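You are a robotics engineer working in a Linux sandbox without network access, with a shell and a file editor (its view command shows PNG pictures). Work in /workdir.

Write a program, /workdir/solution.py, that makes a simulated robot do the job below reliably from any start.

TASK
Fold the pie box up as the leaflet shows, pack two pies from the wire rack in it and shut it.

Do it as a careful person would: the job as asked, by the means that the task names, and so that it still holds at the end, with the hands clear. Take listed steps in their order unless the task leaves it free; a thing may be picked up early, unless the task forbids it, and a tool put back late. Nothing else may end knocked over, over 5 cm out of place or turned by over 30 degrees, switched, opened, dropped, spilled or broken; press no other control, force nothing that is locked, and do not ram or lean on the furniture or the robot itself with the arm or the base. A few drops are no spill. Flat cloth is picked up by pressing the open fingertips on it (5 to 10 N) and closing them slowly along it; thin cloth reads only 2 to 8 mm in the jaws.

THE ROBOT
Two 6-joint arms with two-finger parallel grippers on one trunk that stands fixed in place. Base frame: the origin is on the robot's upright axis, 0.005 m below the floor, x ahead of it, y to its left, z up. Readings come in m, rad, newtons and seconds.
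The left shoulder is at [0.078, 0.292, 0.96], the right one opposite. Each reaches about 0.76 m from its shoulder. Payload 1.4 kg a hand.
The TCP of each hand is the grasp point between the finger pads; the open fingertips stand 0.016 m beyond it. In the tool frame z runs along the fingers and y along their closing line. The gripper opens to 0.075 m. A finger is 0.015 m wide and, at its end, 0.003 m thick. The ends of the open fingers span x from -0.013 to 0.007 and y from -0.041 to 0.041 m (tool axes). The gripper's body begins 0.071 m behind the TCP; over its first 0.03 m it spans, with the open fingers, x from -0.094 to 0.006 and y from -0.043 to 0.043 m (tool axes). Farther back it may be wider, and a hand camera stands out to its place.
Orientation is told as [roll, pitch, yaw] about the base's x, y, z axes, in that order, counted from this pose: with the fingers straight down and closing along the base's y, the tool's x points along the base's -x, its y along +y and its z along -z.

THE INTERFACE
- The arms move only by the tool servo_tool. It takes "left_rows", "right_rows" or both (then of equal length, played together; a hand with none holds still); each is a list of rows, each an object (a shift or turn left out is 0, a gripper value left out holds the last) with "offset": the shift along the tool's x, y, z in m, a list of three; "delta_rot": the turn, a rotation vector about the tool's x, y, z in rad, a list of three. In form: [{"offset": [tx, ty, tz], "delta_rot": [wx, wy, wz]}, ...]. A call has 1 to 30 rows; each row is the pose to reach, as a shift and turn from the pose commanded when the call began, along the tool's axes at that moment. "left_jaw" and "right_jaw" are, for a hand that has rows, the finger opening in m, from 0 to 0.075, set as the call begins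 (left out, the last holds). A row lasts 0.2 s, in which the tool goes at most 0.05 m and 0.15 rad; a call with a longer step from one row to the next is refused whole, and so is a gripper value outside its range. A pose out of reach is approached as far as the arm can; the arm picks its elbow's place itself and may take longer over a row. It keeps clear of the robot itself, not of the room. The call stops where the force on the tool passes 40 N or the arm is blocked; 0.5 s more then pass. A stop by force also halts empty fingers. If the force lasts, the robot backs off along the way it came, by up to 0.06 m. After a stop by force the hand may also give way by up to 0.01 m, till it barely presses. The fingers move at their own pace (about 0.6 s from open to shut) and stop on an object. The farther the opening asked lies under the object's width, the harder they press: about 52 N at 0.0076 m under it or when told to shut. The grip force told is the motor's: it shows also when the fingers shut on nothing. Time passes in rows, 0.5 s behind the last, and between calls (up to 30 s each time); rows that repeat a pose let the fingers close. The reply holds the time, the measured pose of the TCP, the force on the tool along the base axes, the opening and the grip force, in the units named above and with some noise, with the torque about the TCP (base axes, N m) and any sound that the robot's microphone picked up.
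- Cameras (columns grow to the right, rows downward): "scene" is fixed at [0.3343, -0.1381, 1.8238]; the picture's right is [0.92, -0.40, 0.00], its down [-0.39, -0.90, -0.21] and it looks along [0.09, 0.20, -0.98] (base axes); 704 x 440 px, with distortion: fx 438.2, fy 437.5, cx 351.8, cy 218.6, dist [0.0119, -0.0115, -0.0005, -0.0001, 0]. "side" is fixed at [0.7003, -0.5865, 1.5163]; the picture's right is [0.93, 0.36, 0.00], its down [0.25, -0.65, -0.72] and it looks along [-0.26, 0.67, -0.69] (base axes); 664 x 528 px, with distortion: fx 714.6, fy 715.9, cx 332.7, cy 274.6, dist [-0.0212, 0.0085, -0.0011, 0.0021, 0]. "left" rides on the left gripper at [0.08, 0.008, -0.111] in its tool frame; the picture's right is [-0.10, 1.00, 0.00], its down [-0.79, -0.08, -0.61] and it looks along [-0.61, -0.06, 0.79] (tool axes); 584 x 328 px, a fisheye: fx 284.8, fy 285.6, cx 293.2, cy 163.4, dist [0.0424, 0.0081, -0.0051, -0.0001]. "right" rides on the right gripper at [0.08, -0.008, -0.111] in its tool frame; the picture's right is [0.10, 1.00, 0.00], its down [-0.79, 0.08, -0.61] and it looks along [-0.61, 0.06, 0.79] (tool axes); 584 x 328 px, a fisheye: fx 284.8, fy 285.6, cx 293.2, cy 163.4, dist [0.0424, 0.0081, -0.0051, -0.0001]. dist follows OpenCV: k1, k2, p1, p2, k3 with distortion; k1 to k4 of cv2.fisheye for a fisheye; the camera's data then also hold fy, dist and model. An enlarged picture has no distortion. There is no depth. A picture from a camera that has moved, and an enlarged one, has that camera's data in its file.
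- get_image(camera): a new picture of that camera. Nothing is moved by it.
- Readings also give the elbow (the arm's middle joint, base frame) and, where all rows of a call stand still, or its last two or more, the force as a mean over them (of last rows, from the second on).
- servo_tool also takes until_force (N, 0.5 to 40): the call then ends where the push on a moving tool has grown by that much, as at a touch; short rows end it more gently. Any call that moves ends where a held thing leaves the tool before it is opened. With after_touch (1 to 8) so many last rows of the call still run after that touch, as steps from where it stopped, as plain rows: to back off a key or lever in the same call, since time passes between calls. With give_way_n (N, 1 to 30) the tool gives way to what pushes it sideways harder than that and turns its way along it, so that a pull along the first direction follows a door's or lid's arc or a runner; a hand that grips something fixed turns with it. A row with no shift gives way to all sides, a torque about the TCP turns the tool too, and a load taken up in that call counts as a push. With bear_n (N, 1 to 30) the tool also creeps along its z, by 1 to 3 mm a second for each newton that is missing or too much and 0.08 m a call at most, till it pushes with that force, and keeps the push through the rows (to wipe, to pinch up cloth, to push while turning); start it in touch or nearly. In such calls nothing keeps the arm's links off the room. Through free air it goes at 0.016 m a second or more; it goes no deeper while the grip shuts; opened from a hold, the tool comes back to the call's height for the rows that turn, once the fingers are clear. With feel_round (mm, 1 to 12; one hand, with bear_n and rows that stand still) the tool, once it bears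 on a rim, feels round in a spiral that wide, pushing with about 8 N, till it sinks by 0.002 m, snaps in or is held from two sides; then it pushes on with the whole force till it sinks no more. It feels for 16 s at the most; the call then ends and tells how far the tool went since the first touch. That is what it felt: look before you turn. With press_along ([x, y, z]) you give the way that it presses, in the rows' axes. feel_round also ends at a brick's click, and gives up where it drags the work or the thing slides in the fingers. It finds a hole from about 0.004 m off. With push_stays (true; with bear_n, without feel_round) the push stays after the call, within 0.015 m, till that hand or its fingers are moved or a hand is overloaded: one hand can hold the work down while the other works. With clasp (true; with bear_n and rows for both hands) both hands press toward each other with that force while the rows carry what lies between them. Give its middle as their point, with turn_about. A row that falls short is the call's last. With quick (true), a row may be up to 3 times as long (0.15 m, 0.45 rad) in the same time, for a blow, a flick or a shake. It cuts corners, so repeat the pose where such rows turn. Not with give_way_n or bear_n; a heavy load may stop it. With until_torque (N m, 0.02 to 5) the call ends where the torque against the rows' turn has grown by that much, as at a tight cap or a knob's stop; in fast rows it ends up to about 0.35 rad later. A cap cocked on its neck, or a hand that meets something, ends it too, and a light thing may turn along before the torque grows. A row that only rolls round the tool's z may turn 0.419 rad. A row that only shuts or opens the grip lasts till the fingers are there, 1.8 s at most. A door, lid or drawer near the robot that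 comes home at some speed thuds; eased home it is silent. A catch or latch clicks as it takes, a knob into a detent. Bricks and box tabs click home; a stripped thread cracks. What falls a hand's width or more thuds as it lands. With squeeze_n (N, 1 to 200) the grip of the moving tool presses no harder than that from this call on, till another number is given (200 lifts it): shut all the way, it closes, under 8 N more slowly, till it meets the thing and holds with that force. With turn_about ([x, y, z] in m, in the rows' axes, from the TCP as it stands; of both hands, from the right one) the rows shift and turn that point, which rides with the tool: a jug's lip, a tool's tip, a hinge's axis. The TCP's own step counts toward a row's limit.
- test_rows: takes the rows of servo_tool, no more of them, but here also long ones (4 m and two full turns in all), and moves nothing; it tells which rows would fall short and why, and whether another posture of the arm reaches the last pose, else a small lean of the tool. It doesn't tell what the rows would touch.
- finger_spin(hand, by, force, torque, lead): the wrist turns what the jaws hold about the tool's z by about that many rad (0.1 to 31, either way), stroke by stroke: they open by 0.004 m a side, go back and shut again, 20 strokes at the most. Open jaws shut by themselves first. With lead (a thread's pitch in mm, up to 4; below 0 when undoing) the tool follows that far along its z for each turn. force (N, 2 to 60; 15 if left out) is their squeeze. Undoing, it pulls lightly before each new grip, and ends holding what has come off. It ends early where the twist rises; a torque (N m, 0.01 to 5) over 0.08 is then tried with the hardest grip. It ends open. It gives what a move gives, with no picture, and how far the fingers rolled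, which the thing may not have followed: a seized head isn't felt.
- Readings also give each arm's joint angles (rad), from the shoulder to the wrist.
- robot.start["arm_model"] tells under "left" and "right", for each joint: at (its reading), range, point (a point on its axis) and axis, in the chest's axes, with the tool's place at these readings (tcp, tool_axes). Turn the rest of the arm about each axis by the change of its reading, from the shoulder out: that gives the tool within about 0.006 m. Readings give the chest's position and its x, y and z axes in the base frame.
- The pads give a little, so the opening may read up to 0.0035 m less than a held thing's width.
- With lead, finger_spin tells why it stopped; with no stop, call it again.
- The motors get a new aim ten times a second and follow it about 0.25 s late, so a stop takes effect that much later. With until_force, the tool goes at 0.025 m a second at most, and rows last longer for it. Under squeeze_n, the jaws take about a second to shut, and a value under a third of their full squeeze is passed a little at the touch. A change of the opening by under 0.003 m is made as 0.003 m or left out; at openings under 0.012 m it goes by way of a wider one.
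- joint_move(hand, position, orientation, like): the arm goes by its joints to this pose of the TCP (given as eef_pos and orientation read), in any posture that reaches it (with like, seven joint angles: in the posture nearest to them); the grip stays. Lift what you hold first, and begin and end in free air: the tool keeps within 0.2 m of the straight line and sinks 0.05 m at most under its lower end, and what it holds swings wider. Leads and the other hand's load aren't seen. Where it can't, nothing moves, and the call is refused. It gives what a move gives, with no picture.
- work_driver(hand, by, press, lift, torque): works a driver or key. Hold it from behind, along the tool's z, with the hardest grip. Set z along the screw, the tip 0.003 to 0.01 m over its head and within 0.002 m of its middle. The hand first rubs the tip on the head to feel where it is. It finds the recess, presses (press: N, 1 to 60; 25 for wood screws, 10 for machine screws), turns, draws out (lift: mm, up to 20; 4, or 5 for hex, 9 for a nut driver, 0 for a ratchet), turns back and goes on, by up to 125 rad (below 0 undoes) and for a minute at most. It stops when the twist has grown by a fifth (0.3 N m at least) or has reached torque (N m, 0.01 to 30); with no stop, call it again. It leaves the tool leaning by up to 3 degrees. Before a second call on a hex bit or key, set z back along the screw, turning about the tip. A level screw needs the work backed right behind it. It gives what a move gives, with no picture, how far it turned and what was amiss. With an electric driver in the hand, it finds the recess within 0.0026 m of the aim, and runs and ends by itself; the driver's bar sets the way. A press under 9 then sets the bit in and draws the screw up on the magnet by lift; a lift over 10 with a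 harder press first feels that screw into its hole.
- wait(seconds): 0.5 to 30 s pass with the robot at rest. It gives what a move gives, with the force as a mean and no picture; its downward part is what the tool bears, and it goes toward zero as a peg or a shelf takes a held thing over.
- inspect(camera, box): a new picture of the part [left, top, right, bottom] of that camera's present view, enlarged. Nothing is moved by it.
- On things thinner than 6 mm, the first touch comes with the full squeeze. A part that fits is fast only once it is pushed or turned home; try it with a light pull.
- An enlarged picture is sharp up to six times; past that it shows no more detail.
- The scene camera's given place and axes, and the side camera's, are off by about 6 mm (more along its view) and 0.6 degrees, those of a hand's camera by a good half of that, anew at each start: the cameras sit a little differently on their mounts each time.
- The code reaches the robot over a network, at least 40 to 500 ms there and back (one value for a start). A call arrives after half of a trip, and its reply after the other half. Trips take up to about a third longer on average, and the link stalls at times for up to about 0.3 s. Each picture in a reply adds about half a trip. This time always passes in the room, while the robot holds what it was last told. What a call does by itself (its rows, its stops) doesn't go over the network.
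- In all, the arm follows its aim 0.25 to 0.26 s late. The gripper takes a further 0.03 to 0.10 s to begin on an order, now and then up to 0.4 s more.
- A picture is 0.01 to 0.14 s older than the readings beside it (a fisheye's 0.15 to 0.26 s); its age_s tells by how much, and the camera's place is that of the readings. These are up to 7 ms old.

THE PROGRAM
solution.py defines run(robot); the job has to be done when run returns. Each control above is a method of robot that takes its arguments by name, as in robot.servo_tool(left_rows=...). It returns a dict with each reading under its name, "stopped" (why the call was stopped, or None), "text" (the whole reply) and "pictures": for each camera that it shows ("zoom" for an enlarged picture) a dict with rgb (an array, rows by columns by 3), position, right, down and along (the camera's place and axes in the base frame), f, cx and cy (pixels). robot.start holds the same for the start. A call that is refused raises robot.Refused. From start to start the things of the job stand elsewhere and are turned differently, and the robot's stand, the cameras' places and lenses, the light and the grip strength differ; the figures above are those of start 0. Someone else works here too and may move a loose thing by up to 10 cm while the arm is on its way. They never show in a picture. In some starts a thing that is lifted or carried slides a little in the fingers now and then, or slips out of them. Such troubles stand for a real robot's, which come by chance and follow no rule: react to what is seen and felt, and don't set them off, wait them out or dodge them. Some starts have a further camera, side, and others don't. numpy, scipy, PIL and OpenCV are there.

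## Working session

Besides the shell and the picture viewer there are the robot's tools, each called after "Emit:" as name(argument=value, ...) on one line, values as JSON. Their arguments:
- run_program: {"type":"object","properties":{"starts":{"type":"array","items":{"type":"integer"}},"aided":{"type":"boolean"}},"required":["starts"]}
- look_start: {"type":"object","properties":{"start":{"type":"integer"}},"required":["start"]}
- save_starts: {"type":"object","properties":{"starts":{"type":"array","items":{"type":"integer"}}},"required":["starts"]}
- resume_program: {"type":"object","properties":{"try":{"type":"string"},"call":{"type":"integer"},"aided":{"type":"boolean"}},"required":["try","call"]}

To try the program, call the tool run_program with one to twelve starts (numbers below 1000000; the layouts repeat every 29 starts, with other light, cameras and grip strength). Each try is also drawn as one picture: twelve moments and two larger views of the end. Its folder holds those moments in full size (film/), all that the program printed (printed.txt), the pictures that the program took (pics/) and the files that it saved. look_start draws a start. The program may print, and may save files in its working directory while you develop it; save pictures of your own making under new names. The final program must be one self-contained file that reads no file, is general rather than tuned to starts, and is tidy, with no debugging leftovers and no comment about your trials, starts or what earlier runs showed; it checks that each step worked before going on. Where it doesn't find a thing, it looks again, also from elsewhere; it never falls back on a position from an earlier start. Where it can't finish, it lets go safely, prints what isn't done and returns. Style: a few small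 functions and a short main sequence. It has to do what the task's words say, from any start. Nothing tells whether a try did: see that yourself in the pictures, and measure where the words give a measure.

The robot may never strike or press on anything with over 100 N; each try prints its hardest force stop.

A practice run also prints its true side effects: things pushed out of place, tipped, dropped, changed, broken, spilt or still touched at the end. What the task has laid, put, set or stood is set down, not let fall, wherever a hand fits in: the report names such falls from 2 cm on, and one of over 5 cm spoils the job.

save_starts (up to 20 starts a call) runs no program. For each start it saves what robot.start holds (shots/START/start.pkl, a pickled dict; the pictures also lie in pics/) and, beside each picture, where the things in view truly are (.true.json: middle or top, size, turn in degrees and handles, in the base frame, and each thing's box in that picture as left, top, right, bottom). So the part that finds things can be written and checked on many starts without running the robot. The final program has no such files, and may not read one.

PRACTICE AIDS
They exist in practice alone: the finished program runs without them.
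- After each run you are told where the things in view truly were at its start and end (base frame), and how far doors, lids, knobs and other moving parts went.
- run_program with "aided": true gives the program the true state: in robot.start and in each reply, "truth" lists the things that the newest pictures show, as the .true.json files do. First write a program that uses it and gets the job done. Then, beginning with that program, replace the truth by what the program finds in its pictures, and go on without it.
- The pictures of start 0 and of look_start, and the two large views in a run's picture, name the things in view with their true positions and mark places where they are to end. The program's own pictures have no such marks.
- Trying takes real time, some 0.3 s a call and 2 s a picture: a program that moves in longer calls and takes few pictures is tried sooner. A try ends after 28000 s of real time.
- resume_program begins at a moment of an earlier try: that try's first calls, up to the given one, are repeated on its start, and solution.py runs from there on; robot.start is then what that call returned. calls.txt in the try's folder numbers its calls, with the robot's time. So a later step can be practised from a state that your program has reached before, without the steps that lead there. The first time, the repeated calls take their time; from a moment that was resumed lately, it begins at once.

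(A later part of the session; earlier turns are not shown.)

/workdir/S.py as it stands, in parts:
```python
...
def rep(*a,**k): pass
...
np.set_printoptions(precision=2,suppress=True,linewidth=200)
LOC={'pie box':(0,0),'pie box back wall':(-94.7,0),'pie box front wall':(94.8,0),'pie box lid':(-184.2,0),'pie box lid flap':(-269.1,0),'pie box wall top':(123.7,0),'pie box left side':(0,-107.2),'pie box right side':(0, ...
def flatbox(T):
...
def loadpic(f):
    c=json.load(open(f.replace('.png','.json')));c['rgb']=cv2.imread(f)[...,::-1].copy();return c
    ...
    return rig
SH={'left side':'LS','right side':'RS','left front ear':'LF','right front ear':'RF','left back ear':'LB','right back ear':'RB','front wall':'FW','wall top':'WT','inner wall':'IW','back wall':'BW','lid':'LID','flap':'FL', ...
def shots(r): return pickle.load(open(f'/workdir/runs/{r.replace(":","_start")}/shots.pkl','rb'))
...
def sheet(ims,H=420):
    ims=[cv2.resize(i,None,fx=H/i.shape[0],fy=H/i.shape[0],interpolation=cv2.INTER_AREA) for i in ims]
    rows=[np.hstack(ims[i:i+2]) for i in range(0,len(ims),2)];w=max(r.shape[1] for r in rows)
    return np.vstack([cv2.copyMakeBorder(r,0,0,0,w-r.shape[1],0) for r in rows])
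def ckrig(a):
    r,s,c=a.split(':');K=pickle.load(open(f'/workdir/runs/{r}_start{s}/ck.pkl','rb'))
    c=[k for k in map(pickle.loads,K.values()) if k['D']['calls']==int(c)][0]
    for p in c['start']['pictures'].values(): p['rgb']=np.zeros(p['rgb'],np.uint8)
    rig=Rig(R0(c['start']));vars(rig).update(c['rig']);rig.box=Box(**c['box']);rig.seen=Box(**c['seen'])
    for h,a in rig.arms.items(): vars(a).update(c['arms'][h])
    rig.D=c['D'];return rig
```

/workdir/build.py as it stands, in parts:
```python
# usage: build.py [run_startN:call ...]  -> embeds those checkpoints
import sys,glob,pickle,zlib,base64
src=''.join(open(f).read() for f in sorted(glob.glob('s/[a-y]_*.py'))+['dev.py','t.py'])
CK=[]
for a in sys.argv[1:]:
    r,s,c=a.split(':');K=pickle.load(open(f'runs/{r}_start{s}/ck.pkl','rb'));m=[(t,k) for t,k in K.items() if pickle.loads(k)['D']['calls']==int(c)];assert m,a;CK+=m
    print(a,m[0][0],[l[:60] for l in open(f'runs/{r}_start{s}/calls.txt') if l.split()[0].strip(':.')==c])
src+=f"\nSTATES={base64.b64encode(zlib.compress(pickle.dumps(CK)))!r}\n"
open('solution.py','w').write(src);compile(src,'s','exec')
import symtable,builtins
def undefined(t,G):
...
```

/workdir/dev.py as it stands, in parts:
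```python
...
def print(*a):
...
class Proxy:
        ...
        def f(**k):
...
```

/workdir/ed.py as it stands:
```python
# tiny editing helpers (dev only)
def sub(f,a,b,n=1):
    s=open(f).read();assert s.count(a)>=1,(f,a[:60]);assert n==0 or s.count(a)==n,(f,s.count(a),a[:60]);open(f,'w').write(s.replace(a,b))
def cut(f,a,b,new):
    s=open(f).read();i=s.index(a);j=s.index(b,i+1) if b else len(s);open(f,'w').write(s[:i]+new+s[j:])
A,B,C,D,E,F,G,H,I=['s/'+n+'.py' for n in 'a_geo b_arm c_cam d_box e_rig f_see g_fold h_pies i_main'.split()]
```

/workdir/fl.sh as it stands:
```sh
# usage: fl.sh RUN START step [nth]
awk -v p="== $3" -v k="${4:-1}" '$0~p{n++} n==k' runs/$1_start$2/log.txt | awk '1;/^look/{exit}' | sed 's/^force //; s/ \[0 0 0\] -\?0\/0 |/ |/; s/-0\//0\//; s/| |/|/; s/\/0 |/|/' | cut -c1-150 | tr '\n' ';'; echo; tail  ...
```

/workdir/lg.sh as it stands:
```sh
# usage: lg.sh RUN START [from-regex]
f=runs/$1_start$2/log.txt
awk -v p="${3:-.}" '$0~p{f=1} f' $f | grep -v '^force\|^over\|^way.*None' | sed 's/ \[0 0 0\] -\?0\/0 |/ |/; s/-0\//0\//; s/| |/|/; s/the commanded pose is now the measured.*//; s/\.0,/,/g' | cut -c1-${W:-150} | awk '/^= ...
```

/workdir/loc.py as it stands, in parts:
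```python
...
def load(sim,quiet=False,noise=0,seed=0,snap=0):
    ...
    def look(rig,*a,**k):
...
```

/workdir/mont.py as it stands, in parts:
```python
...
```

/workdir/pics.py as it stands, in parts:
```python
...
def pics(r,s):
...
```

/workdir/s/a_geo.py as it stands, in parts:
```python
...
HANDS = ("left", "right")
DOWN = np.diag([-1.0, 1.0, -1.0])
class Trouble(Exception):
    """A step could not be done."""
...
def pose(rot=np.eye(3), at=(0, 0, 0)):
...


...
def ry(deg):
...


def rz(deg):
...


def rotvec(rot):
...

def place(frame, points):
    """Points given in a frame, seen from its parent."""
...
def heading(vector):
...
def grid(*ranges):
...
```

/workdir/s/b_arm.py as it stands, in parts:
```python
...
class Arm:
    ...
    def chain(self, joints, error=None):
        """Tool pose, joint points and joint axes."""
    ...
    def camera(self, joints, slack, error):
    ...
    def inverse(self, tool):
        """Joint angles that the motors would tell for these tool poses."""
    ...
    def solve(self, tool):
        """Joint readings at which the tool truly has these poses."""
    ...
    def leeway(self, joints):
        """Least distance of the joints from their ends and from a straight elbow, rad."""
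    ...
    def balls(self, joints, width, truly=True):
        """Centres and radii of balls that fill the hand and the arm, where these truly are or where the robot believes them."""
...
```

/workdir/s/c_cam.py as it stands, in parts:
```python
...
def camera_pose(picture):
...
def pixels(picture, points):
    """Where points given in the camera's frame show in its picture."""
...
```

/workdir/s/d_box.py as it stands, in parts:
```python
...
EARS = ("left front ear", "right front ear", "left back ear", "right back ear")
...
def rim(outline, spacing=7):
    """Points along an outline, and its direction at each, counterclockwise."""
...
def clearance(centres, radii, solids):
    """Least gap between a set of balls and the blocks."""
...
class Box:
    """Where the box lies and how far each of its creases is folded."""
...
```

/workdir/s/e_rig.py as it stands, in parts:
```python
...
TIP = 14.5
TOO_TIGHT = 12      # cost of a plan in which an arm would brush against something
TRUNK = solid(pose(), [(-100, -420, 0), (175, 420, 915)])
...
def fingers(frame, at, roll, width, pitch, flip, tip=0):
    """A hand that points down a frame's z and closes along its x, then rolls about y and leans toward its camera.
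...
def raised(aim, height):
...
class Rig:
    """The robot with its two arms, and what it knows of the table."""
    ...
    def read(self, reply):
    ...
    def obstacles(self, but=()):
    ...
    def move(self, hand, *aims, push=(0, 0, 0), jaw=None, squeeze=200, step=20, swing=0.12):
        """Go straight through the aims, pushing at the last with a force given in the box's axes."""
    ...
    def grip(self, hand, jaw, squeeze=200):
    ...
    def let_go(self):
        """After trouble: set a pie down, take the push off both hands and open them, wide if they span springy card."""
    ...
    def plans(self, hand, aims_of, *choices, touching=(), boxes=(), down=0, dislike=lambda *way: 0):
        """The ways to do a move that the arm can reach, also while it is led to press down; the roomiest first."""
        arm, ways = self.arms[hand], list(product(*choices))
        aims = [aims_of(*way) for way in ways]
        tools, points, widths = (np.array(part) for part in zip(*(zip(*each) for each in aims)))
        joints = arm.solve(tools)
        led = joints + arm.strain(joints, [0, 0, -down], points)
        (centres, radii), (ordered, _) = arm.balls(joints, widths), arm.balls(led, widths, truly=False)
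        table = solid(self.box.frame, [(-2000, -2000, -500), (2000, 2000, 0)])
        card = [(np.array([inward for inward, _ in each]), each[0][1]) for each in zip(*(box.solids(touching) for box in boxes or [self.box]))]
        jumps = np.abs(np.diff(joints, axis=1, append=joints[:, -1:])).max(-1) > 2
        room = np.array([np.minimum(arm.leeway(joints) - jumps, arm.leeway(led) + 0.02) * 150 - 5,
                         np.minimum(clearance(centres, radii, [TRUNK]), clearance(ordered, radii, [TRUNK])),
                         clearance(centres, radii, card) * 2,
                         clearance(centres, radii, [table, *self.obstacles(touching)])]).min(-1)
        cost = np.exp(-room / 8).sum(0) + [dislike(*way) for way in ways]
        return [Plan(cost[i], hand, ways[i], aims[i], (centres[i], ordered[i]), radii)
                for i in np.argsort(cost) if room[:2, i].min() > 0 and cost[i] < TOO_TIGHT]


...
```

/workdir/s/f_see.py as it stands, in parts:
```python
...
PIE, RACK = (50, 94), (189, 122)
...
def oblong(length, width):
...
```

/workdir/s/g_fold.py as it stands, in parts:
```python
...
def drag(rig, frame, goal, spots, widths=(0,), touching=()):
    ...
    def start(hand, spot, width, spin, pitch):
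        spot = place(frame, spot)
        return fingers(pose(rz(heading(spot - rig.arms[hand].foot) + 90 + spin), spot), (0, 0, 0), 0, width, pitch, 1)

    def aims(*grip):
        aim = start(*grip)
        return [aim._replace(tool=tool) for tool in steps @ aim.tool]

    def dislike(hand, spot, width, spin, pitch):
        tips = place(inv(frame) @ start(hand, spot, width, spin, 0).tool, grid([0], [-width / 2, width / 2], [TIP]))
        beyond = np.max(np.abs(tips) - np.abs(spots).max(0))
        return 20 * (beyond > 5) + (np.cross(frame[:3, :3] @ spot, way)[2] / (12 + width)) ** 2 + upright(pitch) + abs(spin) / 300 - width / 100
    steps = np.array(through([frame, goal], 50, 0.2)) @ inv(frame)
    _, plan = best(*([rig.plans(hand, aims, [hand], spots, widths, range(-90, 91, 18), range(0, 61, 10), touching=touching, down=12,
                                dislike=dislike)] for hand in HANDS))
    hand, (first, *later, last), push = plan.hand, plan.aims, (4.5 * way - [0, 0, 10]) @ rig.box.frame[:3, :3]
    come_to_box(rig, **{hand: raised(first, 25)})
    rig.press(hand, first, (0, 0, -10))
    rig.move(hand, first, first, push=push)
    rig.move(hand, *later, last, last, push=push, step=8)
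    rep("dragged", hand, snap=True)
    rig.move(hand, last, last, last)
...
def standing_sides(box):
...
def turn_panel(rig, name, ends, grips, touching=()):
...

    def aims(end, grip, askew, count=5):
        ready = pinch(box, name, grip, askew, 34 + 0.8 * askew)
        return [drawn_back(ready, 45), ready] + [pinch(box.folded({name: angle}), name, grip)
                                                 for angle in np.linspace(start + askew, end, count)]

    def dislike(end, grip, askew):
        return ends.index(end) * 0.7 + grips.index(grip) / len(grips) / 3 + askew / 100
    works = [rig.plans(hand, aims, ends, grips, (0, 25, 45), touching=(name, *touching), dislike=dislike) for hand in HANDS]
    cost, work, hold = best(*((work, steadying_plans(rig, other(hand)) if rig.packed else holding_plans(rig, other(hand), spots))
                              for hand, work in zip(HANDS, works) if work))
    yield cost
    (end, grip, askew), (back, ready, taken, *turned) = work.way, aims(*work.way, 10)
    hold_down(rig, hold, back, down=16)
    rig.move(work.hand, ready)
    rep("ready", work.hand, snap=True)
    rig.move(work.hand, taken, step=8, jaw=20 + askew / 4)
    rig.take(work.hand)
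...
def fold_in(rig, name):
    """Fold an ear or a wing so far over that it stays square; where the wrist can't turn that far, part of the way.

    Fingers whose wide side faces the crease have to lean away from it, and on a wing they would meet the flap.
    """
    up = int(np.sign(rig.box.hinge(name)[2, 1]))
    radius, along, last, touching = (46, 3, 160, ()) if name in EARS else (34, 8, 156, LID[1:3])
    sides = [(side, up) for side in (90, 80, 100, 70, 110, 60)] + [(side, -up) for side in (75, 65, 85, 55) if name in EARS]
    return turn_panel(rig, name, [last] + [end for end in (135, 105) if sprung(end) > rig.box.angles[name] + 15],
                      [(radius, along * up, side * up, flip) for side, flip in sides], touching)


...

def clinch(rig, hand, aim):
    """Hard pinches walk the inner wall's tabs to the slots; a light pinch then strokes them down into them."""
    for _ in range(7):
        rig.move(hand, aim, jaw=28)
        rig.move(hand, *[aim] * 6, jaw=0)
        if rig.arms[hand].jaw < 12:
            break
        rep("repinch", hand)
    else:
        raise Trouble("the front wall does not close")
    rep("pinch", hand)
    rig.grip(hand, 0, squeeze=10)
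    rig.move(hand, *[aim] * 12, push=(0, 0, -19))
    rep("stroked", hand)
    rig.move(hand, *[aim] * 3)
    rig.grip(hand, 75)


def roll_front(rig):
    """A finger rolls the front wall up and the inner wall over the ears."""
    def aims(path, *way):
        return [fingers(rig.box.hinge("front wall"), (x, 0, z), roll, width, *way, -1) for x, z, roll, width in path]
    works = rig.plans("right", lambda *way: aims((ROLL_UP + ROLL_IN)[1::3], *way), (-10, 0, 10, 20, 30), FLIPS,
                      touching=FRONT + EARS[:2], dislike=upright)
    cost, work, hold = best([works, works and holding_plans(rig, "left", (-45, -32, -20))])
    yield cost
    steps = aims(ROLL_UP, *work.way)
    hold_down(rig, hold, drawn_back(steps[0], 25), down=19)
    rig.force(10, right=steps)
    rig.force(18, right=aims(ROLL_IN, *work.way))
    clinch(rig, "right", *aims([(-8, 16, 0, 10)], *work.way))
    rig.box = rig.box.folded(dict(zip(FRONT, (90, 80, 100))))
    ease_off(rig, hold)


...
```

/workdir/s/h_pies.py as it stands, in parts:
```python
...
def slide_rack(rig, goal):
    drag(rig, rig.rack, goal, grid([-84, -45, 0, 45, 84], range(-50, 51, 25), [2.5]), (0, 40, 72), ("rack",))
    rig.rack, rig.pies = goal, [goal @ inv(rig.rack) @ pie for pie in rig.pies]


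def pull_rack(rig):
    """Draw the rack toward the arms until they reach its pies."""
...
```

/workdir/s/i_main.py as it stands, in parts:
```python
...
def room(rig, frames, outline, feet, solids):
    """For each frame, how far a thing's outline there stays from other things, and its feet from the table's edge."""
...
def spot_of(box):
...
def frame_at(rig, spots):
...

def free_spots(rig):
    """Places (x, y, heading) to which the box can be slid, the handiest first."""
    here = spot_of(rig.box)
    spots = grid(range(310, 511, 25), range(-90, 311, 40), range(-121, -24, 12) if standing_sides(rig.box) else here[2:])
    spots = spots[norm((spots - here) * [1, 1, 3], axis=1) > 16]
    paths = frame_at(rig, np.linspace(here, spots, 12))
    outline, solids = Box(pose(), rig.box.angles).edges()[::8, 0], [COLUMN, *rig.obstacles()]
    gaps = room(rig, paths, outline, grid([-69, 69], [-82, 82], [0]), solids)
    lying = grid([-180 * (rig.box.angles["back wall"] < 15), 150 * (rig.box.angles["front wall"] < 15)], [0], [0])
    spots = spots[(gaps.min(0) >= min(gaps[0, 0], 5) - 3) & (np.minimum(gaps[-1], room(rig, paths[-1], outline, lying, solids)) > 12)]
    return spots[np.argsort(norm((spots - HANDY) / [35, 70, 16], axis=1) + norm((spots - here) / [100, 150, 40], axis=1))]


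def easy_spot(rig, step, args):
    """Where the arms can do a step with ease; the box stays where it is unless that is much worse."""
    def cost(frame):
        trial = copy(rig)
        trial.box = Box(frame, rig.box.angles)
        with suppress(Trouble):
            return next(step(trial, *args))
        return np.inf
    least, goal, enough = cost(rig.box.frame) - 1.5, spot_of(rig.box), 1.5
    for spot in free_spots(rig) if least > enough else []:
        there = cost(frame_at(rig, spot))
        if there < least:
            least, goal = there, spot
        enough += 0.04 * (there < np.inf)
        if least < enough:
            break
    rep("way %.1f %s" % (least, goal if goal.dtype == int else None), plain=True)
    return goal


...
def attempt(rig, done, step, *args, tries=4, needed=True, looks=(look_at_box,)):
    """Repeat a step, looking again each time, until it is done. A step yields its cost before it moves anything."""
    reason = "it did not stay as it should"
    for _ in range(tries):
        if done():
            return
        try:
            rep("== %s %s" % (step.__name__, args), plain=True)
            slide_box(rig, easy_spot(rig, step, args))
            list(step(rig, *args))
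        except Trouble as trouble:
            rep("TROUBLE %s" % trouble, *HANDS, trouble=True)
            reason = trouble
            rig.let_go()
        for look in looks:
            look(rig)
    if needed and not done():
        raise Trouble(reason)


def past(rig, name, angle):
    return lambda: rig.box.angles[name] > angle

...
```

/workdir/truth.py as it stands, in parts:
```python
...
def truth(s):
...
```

View /workdir/v/p.jpg

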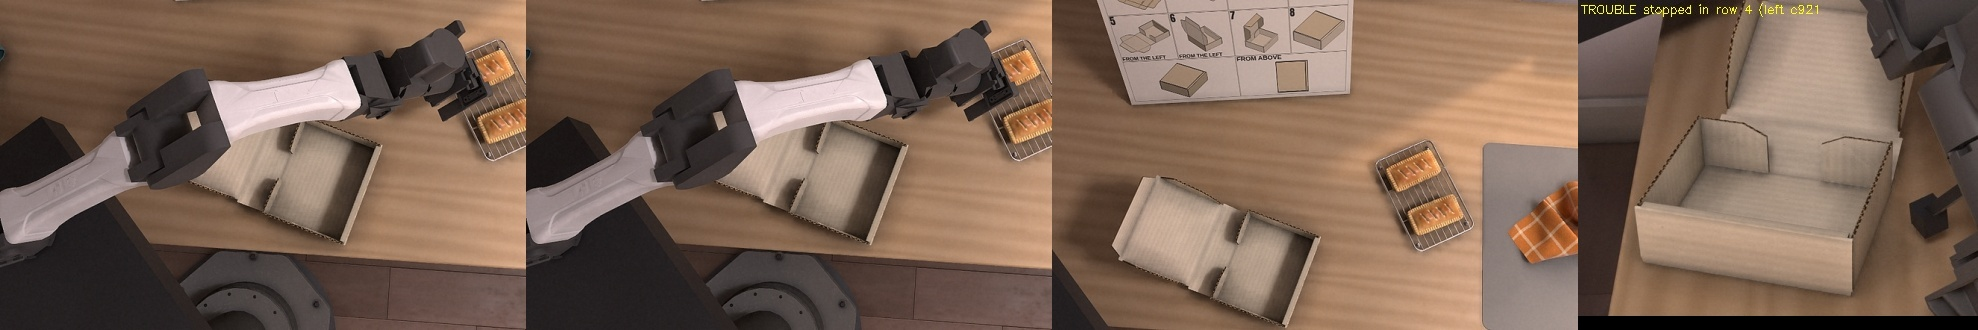

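```bash
cd /workdir && cat > x.py <<'E'
from S import *
rig=ckrig('075:16:854');f=rig.rack;print(f[:3,3].round(),heading(f[:,0]).round(),[place(inv(f),p[:3,3]).round() for p in rig.pies])
for hand in HANDS:
  a=rig.arms[hand]
  for x,w in((45,72),(84,0),(0,0),(-45,72),(-84,0)):
    o=f'{hand} x{x} w{w}:'
    for y in(50,37,25,12):
        o+=f' | y{y}'
        for pitch in(40,50,60):
            spot=place(f,[x,y,2.5]);aim=fingers(pose(rz(heading(spot-a.foot)+90),spot),(0,0,0),0,w,pitch,1)
            aim=aim._replace(tool=aim.tool@pose(at=[-6.5,0,0]))
            j=a.solve(aim.tool);c,r=a.balls(j,w);o+=' %.0f/%.0f'%(a.leeway(j)*150-5,clearance(c,r,rig.obstacles(['rack'])))
    print(o)
E
python3 x.py; grep -h "^plan.*array" runs/07[15]*/log.txt | cut -c1-80 | sort | uniq | head -20; python3 - <<'E'
import sys;sys.path.insert(0,'/workdir')
from truth import truth
import numpy as np
for s in range(29):
    T,p=truth(s);c=np.mean([q['centre'][:2] for q in p],0)*1000;d=min(np.hypot(c[0]-78,c[1]-y) for y in(292,-292))
    if d>560: print(s,c.round(),round(d),end='; ')
E
```

```text
[737.  37. 744.] 76.0 [array([-43.,  -0.,  10.]), array([44., -1., 10.])]
left x45 w72: | y50 -32/31 19/20 46/21 | y37 -40/32 0/10 36/11 | y25 -47/35 -24/9 26/5 | y12 -56/39 -32/9 11/6
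left x84 w0: | y50 -31/29 21/17 46/19 | y37 -39/30 3/11 37/10 | y25 -47/32 -24/11 27/9 | y12 -55/36 -31/12 12/8
left x0 w0: | y50 -35/32 14/17 43/19 | y37 -43/34 -14/9 33/8 | y25 -50/36 -27/9 21/5 | y12 -58/41 -34/9 4/6
left x-45 w72: | y50 -39/34 3/12 37/14 | y37 -47/36 -24/11 26/8 | y25 -54/39 -31/13 13/8 | y12 -62/44 -39/13 -18/9
left x-84 w0: | y50 -44/41 -21/16 30/15 | y37 -52/45 -29/15 18/7 | y25 -59/49 -36/16 0/6 | y12 -69/56 -43/18 -25/6
right x45 w72: | y50 -83/46 -49/19 -29/5 | y37 -96/47 -55/16 -35/4 | y25 -108/52 -60/14 -40/4 | y12 -122/60 -68/12 -46/5
right x84 w0: | y50 -124/104 -70/69 -47/43 | y37 -137/105 -82/66 -53/40 | y25 -150/108 -94/65 -58/38 | y12 -165/115 -107/65 -64/38
right x0 w0: | y50 -53/41 -29/20 17/11 | y37 -59/38 -35/15 4/4 | y25 -65/37 -40/11 -21/3 | y12 -78/37 -46/8 -27/3
right x-45 w72: | y50 -33/28 16/16 44/16 | y37 -40/33 2/15 36/16 | y25 -45/37 -22/16 29/14 | y12 -52/34 -28/11 19/4
right x-84 w0: | y50 -5/22 40/25 59/27 | y37 -25/24 31/21 53/22 | y25 -30/29 22/20 47/21 | y12 -37/33 10/19 40/20
plan -0.00 [l, -0.0, left, array[45. ,  0. ,  2.5], 72, -18, 40]
plan -0.08 [r, -0.08, right, array[-45. ,  25. ,   2.5], 72, -18, 30]
plan -0.14 [r, -0.14, right, array[-45. ,  50. ,   2.5], 72, 72, 10]
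plan -0.31 [r, -0.31, right, array[-84. ,   0. ,   2.5], 72, 0, 20]
plan -0.33 [r, -0.33, right, array[-45. ,   0. ,   2.5], 72, 0, 30]
plan -0.39 [r, -0.39, right, array[-45. ,  25. ,   2.5], 72, -18, 30]
plan -0.46 [r, -0.46, right, array[0. , 0. , 2.5], 72, 0, 30]
plan -0.61 [r, -0.61, right, array[-45. ,  25. ,   2.5], 72, 18, 10]
plan -0.70 [r, -0.7, right, array[-84. ,   0. ,   2.5], 72, 0, 0]
plan 0.00 [r, 0.0, right, array[-84. ,   0. ,   2.5], 72, -18, 30]
plan 0.04 [l, 0.04, left, array[0, 0, 0], 0, 0, 0]
plan 0.04 [r, 0.04, right, array[-45. ,  25. ,   2.5], 72, -36, 20]
plan 0.09 [l, 0.09, left, array[0, 0, 0], 0, 0, 10]
plan 0.11 [l, 0.11, left, array[0, 0, 0], 0, 0, 0]
plan 0.18 [l, 0.18, left, array[0, 0, 0], 0, 18, 10]
plan 0.20 [r, 0.2, right, array[-84. ,   0. ,   2.5], 72, -18, 20]
plan 0.28 [l, 0.28, left, array[45. , 25. ,  2.5], 72, -18, 40] check 0.33 0.34 
plan 0.82 [l, 0.82, left, array[0, 0, 0], 0, -54, 0]
plan 0.93 [l, 0.93, left, array[45. , 50. ,  2.5], 72, 0, 50] check 0.31 0.31 0
plan 1.01 [l, 1.01, left, array[45. , 50. ,  2.5], 72, 0, 50] check 0.31 0.31 0
2 [729. 115.] 675; 5 [ 658. -120.] 605; 7 [ 639. -162.] 576; 13 [ 663. -121.] 609; 16 [733.  36.] 703; 24 [656.  -5.] 646; 25 [670.   0.] 659; 27 [700. 228.] 625; 
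```

```bash
cd /workdir && cat > x.py <<'E'
from S import *
from pics import pics
rig=ckrig('075:16:940');f=rig.rack;a=rig.arms['left'];M=pics('075','16');print([(k,v[-14:]) for k,v in M.items() if 940<k<950])
spot=place(f,[45,50,2.5]);aim=raised(fingers(pose(rz(heading(spot-a.foot)+90),spot),(0,0,0),0,72,50,1),25)
ims=[]
for k in [k for k in M if 940<k<950]:
    p=loadpic(M[k]);cam=rig.mounts['scene']@camera_pose(p) if 'zoom' in M[k] else a.camera(a.solve(aim.tool),0,a.error)
    im=cv2.resize(p['rgb'][...,::-1],None,fx=3,fy=3)
    for P,c in((place(aim.tool,grid([-7,7],[-37,37],[16])),(0,0,255)),(place(f,rim(oblong(*RACK),15)[:,0]),(0,255,0)),(place(raised(aim,-25).tool,grid([7],[-37,37],[16])),(255,0,0))):
        for q in pixels(p,place(inv(cam),P)): cv2.circle(im,np.int32(q*3+1),3,c,-1)
    q=np.int32(pixels(p,place(inv(cam),spot))*3);x0,y0=max(q[0]-330,0),max(q[1]-250,0);ims.append(im[y0:y0+500,x0:x0+660] if 'zoom' in M[k] else im[100:900,300:1400])
cv2.imwrite('v/p.jpg',sheet(ims,450))
E
python3 x.py
```

```text
[(944, '/1013_zoom.png'), (945, '/1014_left.png')]
```

View /workdir/v/p.jpg

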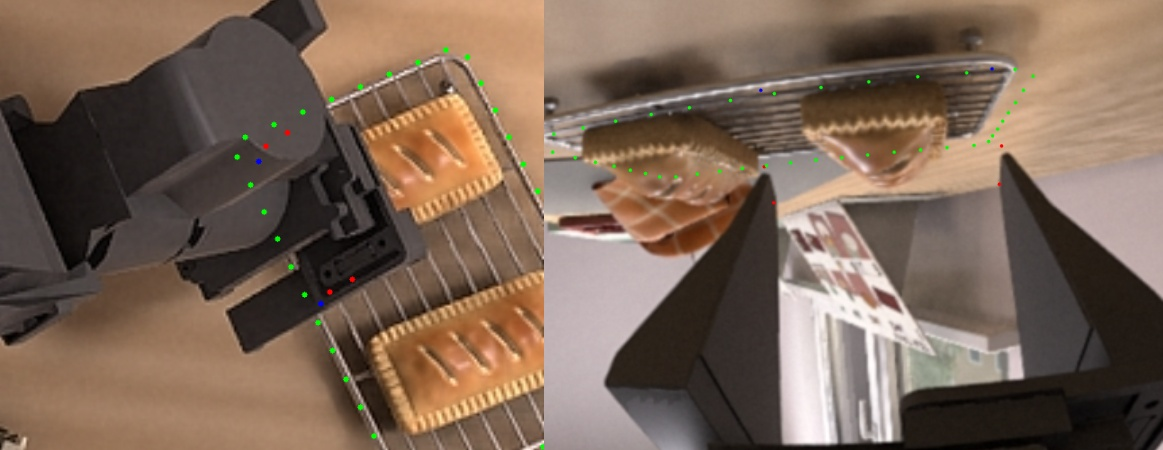

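```bash
cd /workdir && cat > x.py <<'E'
from S import *
for d in sorted(glob.glob('runs/07[015]_start*'))+glob.glob('runs/06[89]_start*'):
    L=open(d+'/log.txt').read().split('\n');K=sorted((pickle.loads(k) for k in pickle.load(open(d+'/ck.pkl','rb')).values()),key=lambda k:k['D']['calls'])
    for i,l in enumerate(L):
        if re.match('== (pull|return)_rack',l):
            c=int(l.split('ck')[-1]);j=[k['D']['calls'] for k in K].index(c)
            if j+1>=len(K): continue
            a,b=K[j]['rig']['rack'],K[j+1]['rig']['rack'];t=' '.join(x for x in L[i+1:i+6] if re.match('plan.*array|dragged',x))
            print(d[5:].replace('_start',':'),l[3:7],a[:2,3].round(),(b-a)[:2,3].round(),round((heading(b[:,0])-heading(a[:,0])+90)%180-90),re.sub(r'plan.*?array| +(?= )|check.*?(?=dragged)|dragged.*?\|e|\.(?=[ ,])','',t)[:70])
E
python3 x.py
```

```text
070:34 pull [ 652. -119.] [-106.  112.] 4 [0, 0, 0], 0, 0, 0] [-4 -2 1] w0 P[-4 0 -11] [0, 0, 0], 0, 0, 0]
070:42 pull [ 670. -124.] [-138. -117.] 0 [-84 , 0 , 2.5], 72, 36, 30] [0 -1 1] w75 P[2 -3 -12]
071:31 pull [726. 118.] [-122.  132.] -1 [45 , 25 , 2.5], 72, -18, 40] [-4 -2 -2] w75 P[-3 0 -11]
071:31 retu [604. 250.] [ 109. -122.] 0 [45 , 0 , 2.5], 72, -18, 40] [5 -3 -3] w75 P[3 0 -8]
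071:34 pull [ 654. -118.] [-138.  118.] 0 [-84 , 0 , 2.5], 72, -18, 20]
071:42 pull [ 672. -123.] [-175.  -41.] 0 [-45 , 25 , 2.5], 72, -18, 30] [2 -1 2] w75 P[0 -4 -12]
071:42 retu [ 497. -164.] [166.  40.] 1 [-45 , 25 , 2.5], 72, -18, 30] [0 11 4] w75 P[0 2 -8]
071:53 pull [644.  -3.] [-120.   56.] 0 [-84 , 0 , 2.5], 72, -18, 30]
071:53 retu [524.  52.] [100. -52.] 0 [-45 , 0 , 2.5], 72, 0, 30] [2 3 1] w75 P[0 4 -10]
071:55 pull [561. -61.] [-45. -21.] 0 [-84 , 0 , 2.5], 72, 0, 20] [0 -5 3] w75 P[1 -3 -13]
071:55 retu [517. -82.] [34. 17.] 0 [-84 , 0 , 2.5], 72, 0, 0] [-10 6 2] w75 P[-3 2 -10]
075:16 pull [737.  37.] [ 0. -0.] 0 [45 , 50 , 2.5], 72, 0, 50] [3 -12 -13] w75 P[-7 -2 -5]
075:16 pull [737.  37.] [ 1. -0.] 0 [45 , 50 , 2.5], 72, 0, 50] [2 -12 -13] w75 P[-7 -2 -6]
075:16 pull [737.  37.] [ 1. -0.] 0 [45 , 50 , 2.5], 72, 0, 50] check 0.31 0.31 0
075:16 pull [738.  36.] [ 0. -0.] 0 [45 , 50 , 2.5], 72, 0, 50] [4 -14 -13] w75 P[-7 -2 -6]
075:18 pull [ 602. -216.] [-98.  59.] 0 [-45 , 50 , 2.5], 72, 72, 10] [-1 -3 0] w75 P[-3 -3 -10]
075:18 retu [ 504. -157.] [ 87. -45.] -1 [-45 , 25 , 2.5], 72, 18, 10] [0 7 1] w75 P[3 2 -9]
075:7 pull [ 642. -168.] [-142.  119.] 0 [-45 , 25 , 2.5], 72, -36, 20] [-3 -5 0] w74 P[-3 -1 -11]
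075:7 retu [500. -49.] [ 128. -108.] -1 [0 , 0 , 2.5], 72, 0, 30] [4 -2 0] w75 P[4 2 -10]
069:34 pull [ 652. -119.] [  5. -23.] -1 [0, 0, 0], 0, 0, 0] [-3 -1 1] w0 P[-4 0 -11] [0, 0, 0], 0, 0, 0]
068:42 pull [ 671. -123.] [-175.  -44.] -2 [3 1 2] w0 P[-1 -4 -12]
068:34 pull [ 653. -119.] [-138.    7.] -66 [-4 -4 1] w0 P[-3 -2 -11]
068:34 retu [ 515. -111.] [ 80. -22.] -27 [-8 4 2] w0 P[2 3 -9]
068:34 retu [ 595. -133.] [18. 16.] 17 [0 8 2] w0 P[0 3 -8]
068:34 retu [ 613. -117.] [5. 6.] -4 [-5 1 1] w0 P[1 4 -10]
068:31 pull [727. 118.] [-130.  148.] -9 [-7 0 -1] w0 P[-3 0 -11]
068:31 retu [597. 267.] [ 127. -146.] -1 [2 -1 -1] w0 P[4 0 -10]
068:55 pull [561. -61.] [-42. -21.] 0 [0 -4 4] w0 P[1 -3 -13]
```

```bash
cd /workdir && for d in runs/075_start*  runs/071_start{12,31,34}; do echo -n "${d#runs/0}: "; awk '/^== roll_front/{f=1} /^== tip_box .*back/{f=0} f' $d/log.txt | grep -B1 "^repinch\|^pinch\|^stroked\|click" | grep -v "^--" | sed 's/ c[0-9]* \[[^]]*\] [-0-9]*\/[0-9]* |/ /; s/ P\[.*//; s/NOTE c[0-9]* //; s/repinch/r/; s/heard: //; s/|e\[[-0-9]* [-0-9]* /z/; s/\] w/ w/' | tr -d "[]'" | tr '\n' ';' | cut -c1-330; echo; done; bash fl.sh 075 19 roll_front 1 | cut -c1-90 | tail -24
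```

```text
75_start0: force IW52 z0 w45;pinch RS88 WT71 IW109 z2 w9;click, click;stroked WT82 IW99 z-9 w9;

75_start10: force IW59 z-2 w45;pinch RB78 FW90 WT74 IW107 z1 w8;click, click;stroked WT80 IW100 z-7 w9;

75_start11: stopped in row 1 (right hand): the held thing left the tool; the commanded pose is now the measured one;r LF90 WT80 IW88 RF90 z2 w16;pinch WT71 IW109 z1 w9;click, click;stroked WT81 IW99 z-5 w9;

75_start14: force IW52 z-3 w45;pinch WT74 IW106 z1 w9;click, click;stroked WT81 IW99 z-4 w9;

75_start16: force IW50 z-3 w45;pinch LF90 WT69 IW111 z-1 w9;click, click;stroked WT80 IW100 z-6 w9;

75_start17: force IW60 z-1 w45;pinch FW90 WT73 IW107 z1 w9;click, click;stroked WT82 IW99 z-17 w9;

75_start18: force RF90 IW54 z-3 w45;pinch WT70 LF90 IW110 z-3 w8;click, click;stroked WT81 IW100 z-7 w9;

75_start19: force WT96 IW49 z8 w45;r WT88 IW76 z8 w16;r WT84 IW79 z9 w16;r WT82 IW82 z8 w16;r FW90 WT79 IW87 z8 w15;r IW90 z7 w15;r WT73 IW96 z7 w13;pinch WT69 IW111 z7 w9;stroked  z-1 w9;

75_start4: 
75_start7: force IW51 z-4 w45;pinch WT70 RF90 IW110 z-3 w8;stroked  z-6 w9;plan 0.01 l, 0.01, -90, 0, -1;pinch  z-1 w9;click, click;stroked WT80 IW100 z-2 w9;

75_start8: force IW51 z-1 w46;r RF90 WT83 IW82 z-1 w18;pinch WT71 IW109 z0 w8;click, click;stroked WT81 IW99 z-11 w10;

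75_start9: 
71_start12: force RF91 z-1 w45;pinch RS88 LF90 WT74 IW106 z0 w9;click, click;stroked WT81 IW99 z-7 w9;

71_start31: force LF91 RF91 IW53 z0 w46;pinch LS88 WT74 IW107 z1 w9;click, click;stroked WT82 IW99 z-19 w9;

71_start34: force IW50 z0 w46;pinch LS88 LF90 WT71 RF90 IW109 z1 w8;click, click;stroked WT81 IW99 z-12 w9;

== roll_front () ck600;way -0.0 None;plan 1.49 [r, 0.31, 30, -1, l, 0.92, -45, 0, 45, -35,
END [('292 10 27', 1), ('374 43 28', 1)] LS88 RS83 LF92 RF89 LB92 RB92 FW48 WT56 IW54 BW-0
```

```bash
cd /workdir && f(){ awk -v n=$2 '/^== roll_front/{k++} k==n' runs/075_start$1/log.txt | grep "^force" | sed 's/force c[0-9]* \[[^]]*\] [-0-9]*\/[0-9]* |//; s/|e//' | sed -n "$3" | tr '\n' ';'; echo; }; f 19 1 '9,$p'; echo; f 19 2 '1,$p'; echo; f 14 1 '1,$p'; W=150 bash lg.sh 075 7 roll_front | head -3 | cut -c1-520
```

```text
WT24 IW12 [-2 5 5] w44 P[-5 0 -4];WT38 [-7 3 8] w44 P[-2 -1 -5];WT52 [-6 3 7] w48 P[1 -1 -6];RF90 FW81 WT89 [2 1 0] w48 P[1 -1 -6];LF90 WT92 [3 2 -1] w48 P[1 -1 -7];LS90 RS90 WT94 IW10 [7 1 -4] w55 P[-4 0 -8];IW13 [1 -2 -7] w60 P[5 -1 0];LF98 RF97 FW85 IW9 [4 0 -5] w66 P[-2 2 -4];LF101 RF100 FW88 [1 1 -1] w66 P[0 1 -3]; [0 3 5] w66 P[0 1 -3];WT91 IW14 [-2 4 7] w66 P[-2 3 -9];LF90 RF90 WT97 IW52 [5 -1 -22] w62 P[1 0 -5];WT93 IW49 [-1 -4 -11] w58 P[4 -2 5];IW51 [0 -4 -6] w52 P[7 -3 9];WT96 IW49 [2 1 8] w45 P[2 0 1];

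 [3 -1 -1] w0 P[-1 0 -1]; [0 0 1] w0 P[-1 1 -1]; [0 2 -1] w15 P[0 0 0]; [2 -1 -2] w30 P[0 0 0]; [2 1 0] w44 P[0 0 0]; [0 1 0] w44 P[0 0 0]; [0 2 3] w44 P[-1 1 -1]; [2 0 0] w44 P[-1 0 -1];LF94 FW55 WT57 IW60 [-3 4 9] w44 P[-5 3 -6];LS90 RS90 LF102 RF98 FW62 WT63 IW56 [-8 4 16] w44 P[-7 6 -12];WT65 IW53 [-11 4 25] w47 P[-10 8 -14];

 [2 -2 -2] w0 P[0 0 0]; [2 0 1] w0 P[-1 0 -1];FW34 WT3 IW2 [1 0 -6] w15 P[0 0 1];FW46 WT6 IW5 [4 1 -4] w30 P[0 0 1];FW63 [3 0 -1] w44 P[-1 0 1];FW80 [-2 2 5] w44 P[-1 0 1];FW88 [0 0 4] w44 P[-1 0 0];FW90 WT9 IW7 [5 2 -1] w44 P[-2 0 -1];WT22 IW12 [1 3 3] w44 P[-5 0 -3];WT41 [-4 3 5] w44 P[-3 0 -5];WT58 [-6 3 4] w48 P[1 -1 -7];FW86 WT78 [0 2 3] w48 P[1 -1 -7];RS90 WT92 [2 2 -1] w48 P[1 -1 -6];IW7 [3 -2 -4] w55 P[1 -2 -4];FW89 [3 -6 -5] w61 P[-1 1 -2];WT85 [1 -2 0] w66 P[0 1 -2];WT89 [1 1 2] w66 P[0 0 -2];WT95 [-1 2 3] w65 P[0 1 -3];WT98 IW11 [-2 3 5] w66 P[0 1 -4];IW25 [-1 3 3] w62 P[1 1 -6];IW41 RF90 [-2 2 -6] w57 P[2 0 -4];LF90 IW45 [-3 3 -2] w51 P[3 0 -3];IW52 [0 2 -3] w45 P[3 -1 -1]; [-1 0 0] w0 P[0 0 -1]; [-1 1 -2] w0 P[0 0 0]; [-3 0 -1] w0 P[0 0 0];BW55 LID2 [0 0 -1] w23 P[0 0 0];BW65 [-2 2 2] w46 P[1 0 0];BW76 LID4 [-1 1 0] w69 P[1 0 0];BW86 [-2 0 1] w74 P[1 0 -1];BW90 LID7 [-2 -3 -2] w74 P[2 1 0];LID14 [-2 0 1] w74 P[3 1 -1];LID23 [1 5 3] w74 P[1 -1 -1];LID28 [-2 3 3] w74 P[2 -1 -2];LID39 [-1 -1 -1] w74 P[1 -1 -2];LID47 [-1 -1 -2] w74 P[1 -1 -2];LID56 [-2 -1 -2] w71 P[0 -1 -1]; [-1 -1 0] w71 P[1 0 -1] |e[3 3 3] w40 P[0 0 -1];FL61 [-1 -1 0] w71 P[2 0 -1] |e[2 0 0] w40 P[0 0 -1];FL69 [0 1 1] w71 P[3 0 -1] |e[2 -1 -1] w40 P[0 0 0];FL75 [0 1 1] w71 P[3 0 -1] |e[3 0 3] w40 P[-1 0 -1];LID58 FL84 [1 0 1] w71 P[4 0 -2] |e[4 0 1] w40 P[-2 1 -2];LID61 FL87 [0 1 1] w71 P[4 0 -2] |e[6 0 -1] w40 P[-2 1 -2];BW88 FL101 [0 0 0] w71 P[4 0 -2] |e[1 0 1] w40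 P[-3 1 -2];LID65 [0 0 0] w71 P[5 0 -2] |e[4 1 2] w40 P[-3 1 -2];FL107 [0 0 0] w71 P[5 0 -2] |e[2 3 -1] w40 P[-3 1 -2];BW86 LID67 [0 0 0] w71 P[5 -1 -2] |e[0 2 3] w40 P[-3 1 -2]; [0 0 0] w71 P[5 -1 -2] |e[-1 3 4] w40 P[-2 1 -3];LID73 FL100 [0 -1 -1] w71 P[5 -1 -2] |e[1 3 0] w40 P[-2 0 -3];RB90 LID77 FL96 [0 -1 -1] w71 P[5 -1 -2] |e[1 2 -1] w40 P[-2 0 -2];LB90 FL94 [0 -1 -1] w71 P[5 -1 -2] |e[1 2 1] w40 P[-2 -1 -2]; [0 -1 -1] w71 P[5 -1 -2] |e[0 2 4] w40 P[-2 0 -3];LID83 [0 -1 -1] w71 P[4 -1 -1] |e[0 1 1] w40 P[-2 0 -3]; [1 -1 0] w71 P[3 0 -1] |e[-2 -4 1] w70 P[1 0 -3];LID95 FL85 [2 1 1] w71 P[2 0 -1] |e[2 -5 -11] w70 P[2 0 4]; [1 0 1] w71 P[1 0 -1] |e[1 -3 -5] w70 P[2 0 5]; [1 1 1] w71 P[1 0 -1] |e[0 2 2] w70 P[1 0 4];

== roll_front () ck591 plan 1.46 [r, 0.03, 0, -1, l, 0.68, -20, -35, -90, 18, 30]; pinch c627 [1 1 0] 0/0 |WT70 RF90 IW110 |e[0 1 -3] w8 P[0 0 1]; stroked c629 [1 1 0] 0/0 |e[0 2 -6] w9 P[1 0 -17]; look 0.57 err(-1 0 0) c638 [1 1 0] 0/0 |WT76 IW103; 
== press_tabs () ck639 plan 0.01 [l, 0.01, -90, 0, -1]; pinch c645 |e[-1 0 -1] w9 P[0 0 0]; NOTE c647 ['heard: click, click']; stroked c647 [1 2 0] 0/0 |WT80 IW100 |e[-1 2 -2] w9 P[0 0 -18]; ; tab c657 [1 2 0] 0/0 |WT90 IW89 |e[0 -1 -2] w0 P[0 0 -21]; tab c662 [1 2 0] 0/0 |e[3 -2 -1] w0 P[0 0 -22]; look 0.56 err(0 0 0) c669 [0 2 0] 0/0 |; 
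```

```bash
cd /workdir && python3 - <<'E'
from ed import *
cut(G,'def clinch','def roll_front','''def close_wall(rig, hand, aim, width):
    """Hard pinches walk the inner wall's tabs over the base to the slots."""
    for _ in range(10):
        rig.move(hand, aim, jaw=width)
        rig.move(hand, *[aim] * 6, jaw=0)
        rep("pinch", hand)
        if rig.arms[hand].jaw < 12:
            return
    raise Trouble("the front wall does not close")


def clinch(rig, hand, aim):
    """Close the double wall, then stroke it down in a light pinch until its tabs click."""
    for width, squeeze, down in ((28, 10, 19), (16, 7, 19), (16, 12, 24), (20, 10, 22)):
        close_wall(rig, hand, aim, width)
        rig.grip(hand, 0, squeeze)
        rig.move(hand, *[aim] * 12, push=(0, 0, -down))
        rep("stroked", hand)
        rig.move(hand, *[aim] * 3)
        if rig.clicks > 1:
            break
    rig.grip(hand, 75)


''')
sub(G,'''    works = [rig.plans(hand, aims, ends, grips, (0, 25, 45), touching=(name, *touching), dislike=dislike) for hand in HANDS]
''','''    askews = np.unique(np.clip([0, 25, 45], 0, max(105 - start, 0)))
    works = [rig.plans(hand, aims, ends, grips, askews, touching=(name, *touching), dislike=dislike) for hand in HANDS]
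''')
sub(G,'for side in (90, 80, 100, 70, 110, 60)]','for side in (90, 80, 100, 75, 70, 110, 60)]')
sub(E,'''        cost = np.exp(-room / 8).sum(0) + [dislike(*way) for way in ways]
''','''        cost = np.exp(-room / 8).sum(0) + 2 * np.exp(-room[:2] / 3).sum(0) + [dislike(*way) for way in ways]
''')
sub(E,'if room[:2, i].min() > 0 and cost[i] < TOO_TIGHT]','if room[:2, i].min() > -3 and cost[i] < TOO_TIGHT]')
cut(I,'def free_spots','    spots = spots[norm((spots','''def free_spots(rig, offset):
    """Places (x, y, heading) on a lattice to which the box can be slid, the handiest first. The flat blank isn't turned."""
    here = spot_of(rig.box)
    headings = np.arange(-121, -24, 12) + 12 * offset if standing_sides(rig.box) else here[2:]
    spots = grid(np.arange(310, 511, 25) + 25 * offset, np.arange(-90, 311, 40) + 40 * offset, headings)
''')
cut(I,'''    for spot in free_spots(rig) if least''','''        there = cost(''','''    for spot in chain(*(free_spots(rig, offset) for offset in (0, 0.5))) if least > enough else []:
''')
sub(I,'goal if goal.dtype == int else None','goal if goal[0] % 0.5 == 0 else None')
sub(I,'''        for look in looks:
            look(rig)
''','''        for look in looks:
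            try:
                look(rig)
            except Trouble as trouble:
                rep("TROUBLE in look %s" % trouble, *HANDS, trouble=True)
                rig.let_go()
                look(rig)
''')
sub(G,'''        spot = place(frame, spot)
        return fingers(pose(rz(heading(spot - rig.arms[hand].foot) + 90 + spin), spot), (0, 0, 0), 0, width, pitch, 1)
''','''        spot = place(frame, spot)
        aim = fingers(pose(rz(heading(spot - rig.arms[hand].foot) + 90 + spin), spot), (0, 0, 0), 0, 0, pitch, 1, 1)
        return aim._replace(width=width)
''')
sub(G,"range(-90, 91, 18), range(0, 61, 10)","range(-90, 91, 18), (0, 10, 20, 30, 40, 48, 54)")
sub(G,"grid([0], [-width / 2, width / 2], [TIP])","grid([min(pitch, 6.5)], [-width / 2, width / 2], [TIP])")
sub(H,"grid([-84, -45, 0, 45, 84], range(-50, 51, 25), [2.5])","grid([-84, -45, 0, 45, 84], range(-38, 39, 19), [2.5])")
E
cat > x.py <<'E'
from S import *
import S
from multiprocessing import Pool
def one(a):
    ck,step,*args=a;o=[ck];S.rep=lambda t,**k:o.append(t[:90]);rig=ckrig(ck);rig.rack_home=None;t=time.time()
    if step=='pull':
        def stop(*a,**k): raise StopIteration
        S.come_to_box=stop
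        try: list(pull_rack(rig))
        except Exception as e: o.append(repr(e))
        return o
    g=easy_spot(rig,step,args);w=o[-1];rig.box=Box(frame_at(rig,g),rig.box.angles);next(step(rig,*args));return ck,w,o[-1],round(time.time()-t)
for o in Pool(2).imap(one,[('075:17:617',fold_in,'left wing'),('075:16:854','pull'),('075:9:154',crease,'left side'),('075:19:410',fold_in,EARS[0]),('075:0:723',fold_in,'left wing'),('075:0:766',fold_in,'left wing'),('075:19:600',roll_front)]): print(o,flush=True)
E
time python3 x.py
```

```text
multiprocessing.pool.RemoteTraceback: 
"""
Traceback (most recent call last):
  File "/workdir/x.py", line 12, in one
    g=easy_spot(rig,step,args);w=o[-1];rig.box=Box(frame_at(rig,g),rig.box.angles);next(step(rig,*args));return ck,w,o[-1],round(time.time()-t)
                                                                                   ~~~~^^^^^^^^^^^^^^^^^
  File "/workdir/s/g_fold.py", line 217, in turn_panel
    cost, work, hold = best(*((work, steadying_plans(rig, other(hand)) if rig.packed else holding_plans(rig, other(hand), spots))
                       ~~~~^^^^^^^^^^^^^^^^^^^^^^^^^^^^^^^^^^^^^^^^^^^^^^^^^^^^^^^^^^^^^^^^^^^^^^^^^^^^^^^^^^^^^^^^^^^^^^^^^^^^^^
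  File "/workdir/s/e_rig.py", line 253, in best
    raise Trouble("out of reach")
S.Trouble: out of reach
"""

The above exception was the direct cause of the following exception:

Traceback (most recent call last):
  File "/workdir/x.py", line 13, in <module>
    for o in Pool(2).imap(one,[('075:17:617',fold_in,'left wing'),('075:16:854','pull'),('075:9:154',crease,'left side'),('075:19:410',fold_in,EARS[0]),('075:0:723',fold_in,'left wing'),('075:0:766',fold_in,'left wing'),('075:19:600',roll_front)]): print(o,flush=True)
             ~~~~~~~~~~~~^^^^^^^^^^^^^^^^^^^^^^^^^^^^^^^^^^^^^^^^^^^^^^^^^^^^^^^^^^^^^^^^^^^^^^^^^^^^^^^^^^^^^^^^^^^^^^^^^^^^^^^^^^^^^^^^^^^^^^^^^^^^^^^^^^^^^^^^^^^^^^^^^^^^^^^^^^^^^^^^^^^^^^^^^^^^^^^^^^^^^^^^^^^^^^^^^^^^^^^^^^^^^^^^^^^^^^^^^^^^^^
S.Trouble: out of reach

real	4m7.546s
user	4m7.506s
sys	0m1.278s
```

```bash
cd /workdir && cat > t.py <<'E'
def main(robot):
    rig=Rig(robot);a=rig.arms['left'];T0=a.chain(a.joints)[0];g=np.random.default_rng(1);O=[]
    while len(O)<420:
        R=rz(g.uniform(-180,180))@ry(g.uniform(0,80))@rz(g.uniform(-180,180))@DOWN;y,z=g.uniform(-50,470),g.uniform(715,880)
        P=pose(R,[[x,y,z] for x in np.arange(450,99,-10)]);J=a.inverse(P);c,r=a.balls(J,75,False);gap=clearance(c,r,[TRUNK])
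        i=np.flatnonzero(gap>35);k=np.flatnonzero(gap<-55)
        if not len(i) or not len(k) or k[0]<i[-1] or a.leeway(J[i[-1]:k[0]+1]).min()<.05: continue
        way=a.chain(np.linspace(a.joints,J[max(i[-1]-8,0)],12))[0][1:]
        S=inv(T0)@np.array([*way,P[i[-1]],P[k[0]]])
        try: t=robot.test_rows(left_rows=[dict(offset=(s[:3,3]/1000).tolist(),delta_rot=rotvec(s[:3,:3]).tolist()) for s in S])['text']
        except robot.Refused as e: t='REF '+str(e)
        O.append((P[k[0]],t))
    pickle.dump(O,open('probe.pkl','wb'));print([t[:200] for p,t in O[:4]])
E
python3 build.py
```

```text
(no output)
```

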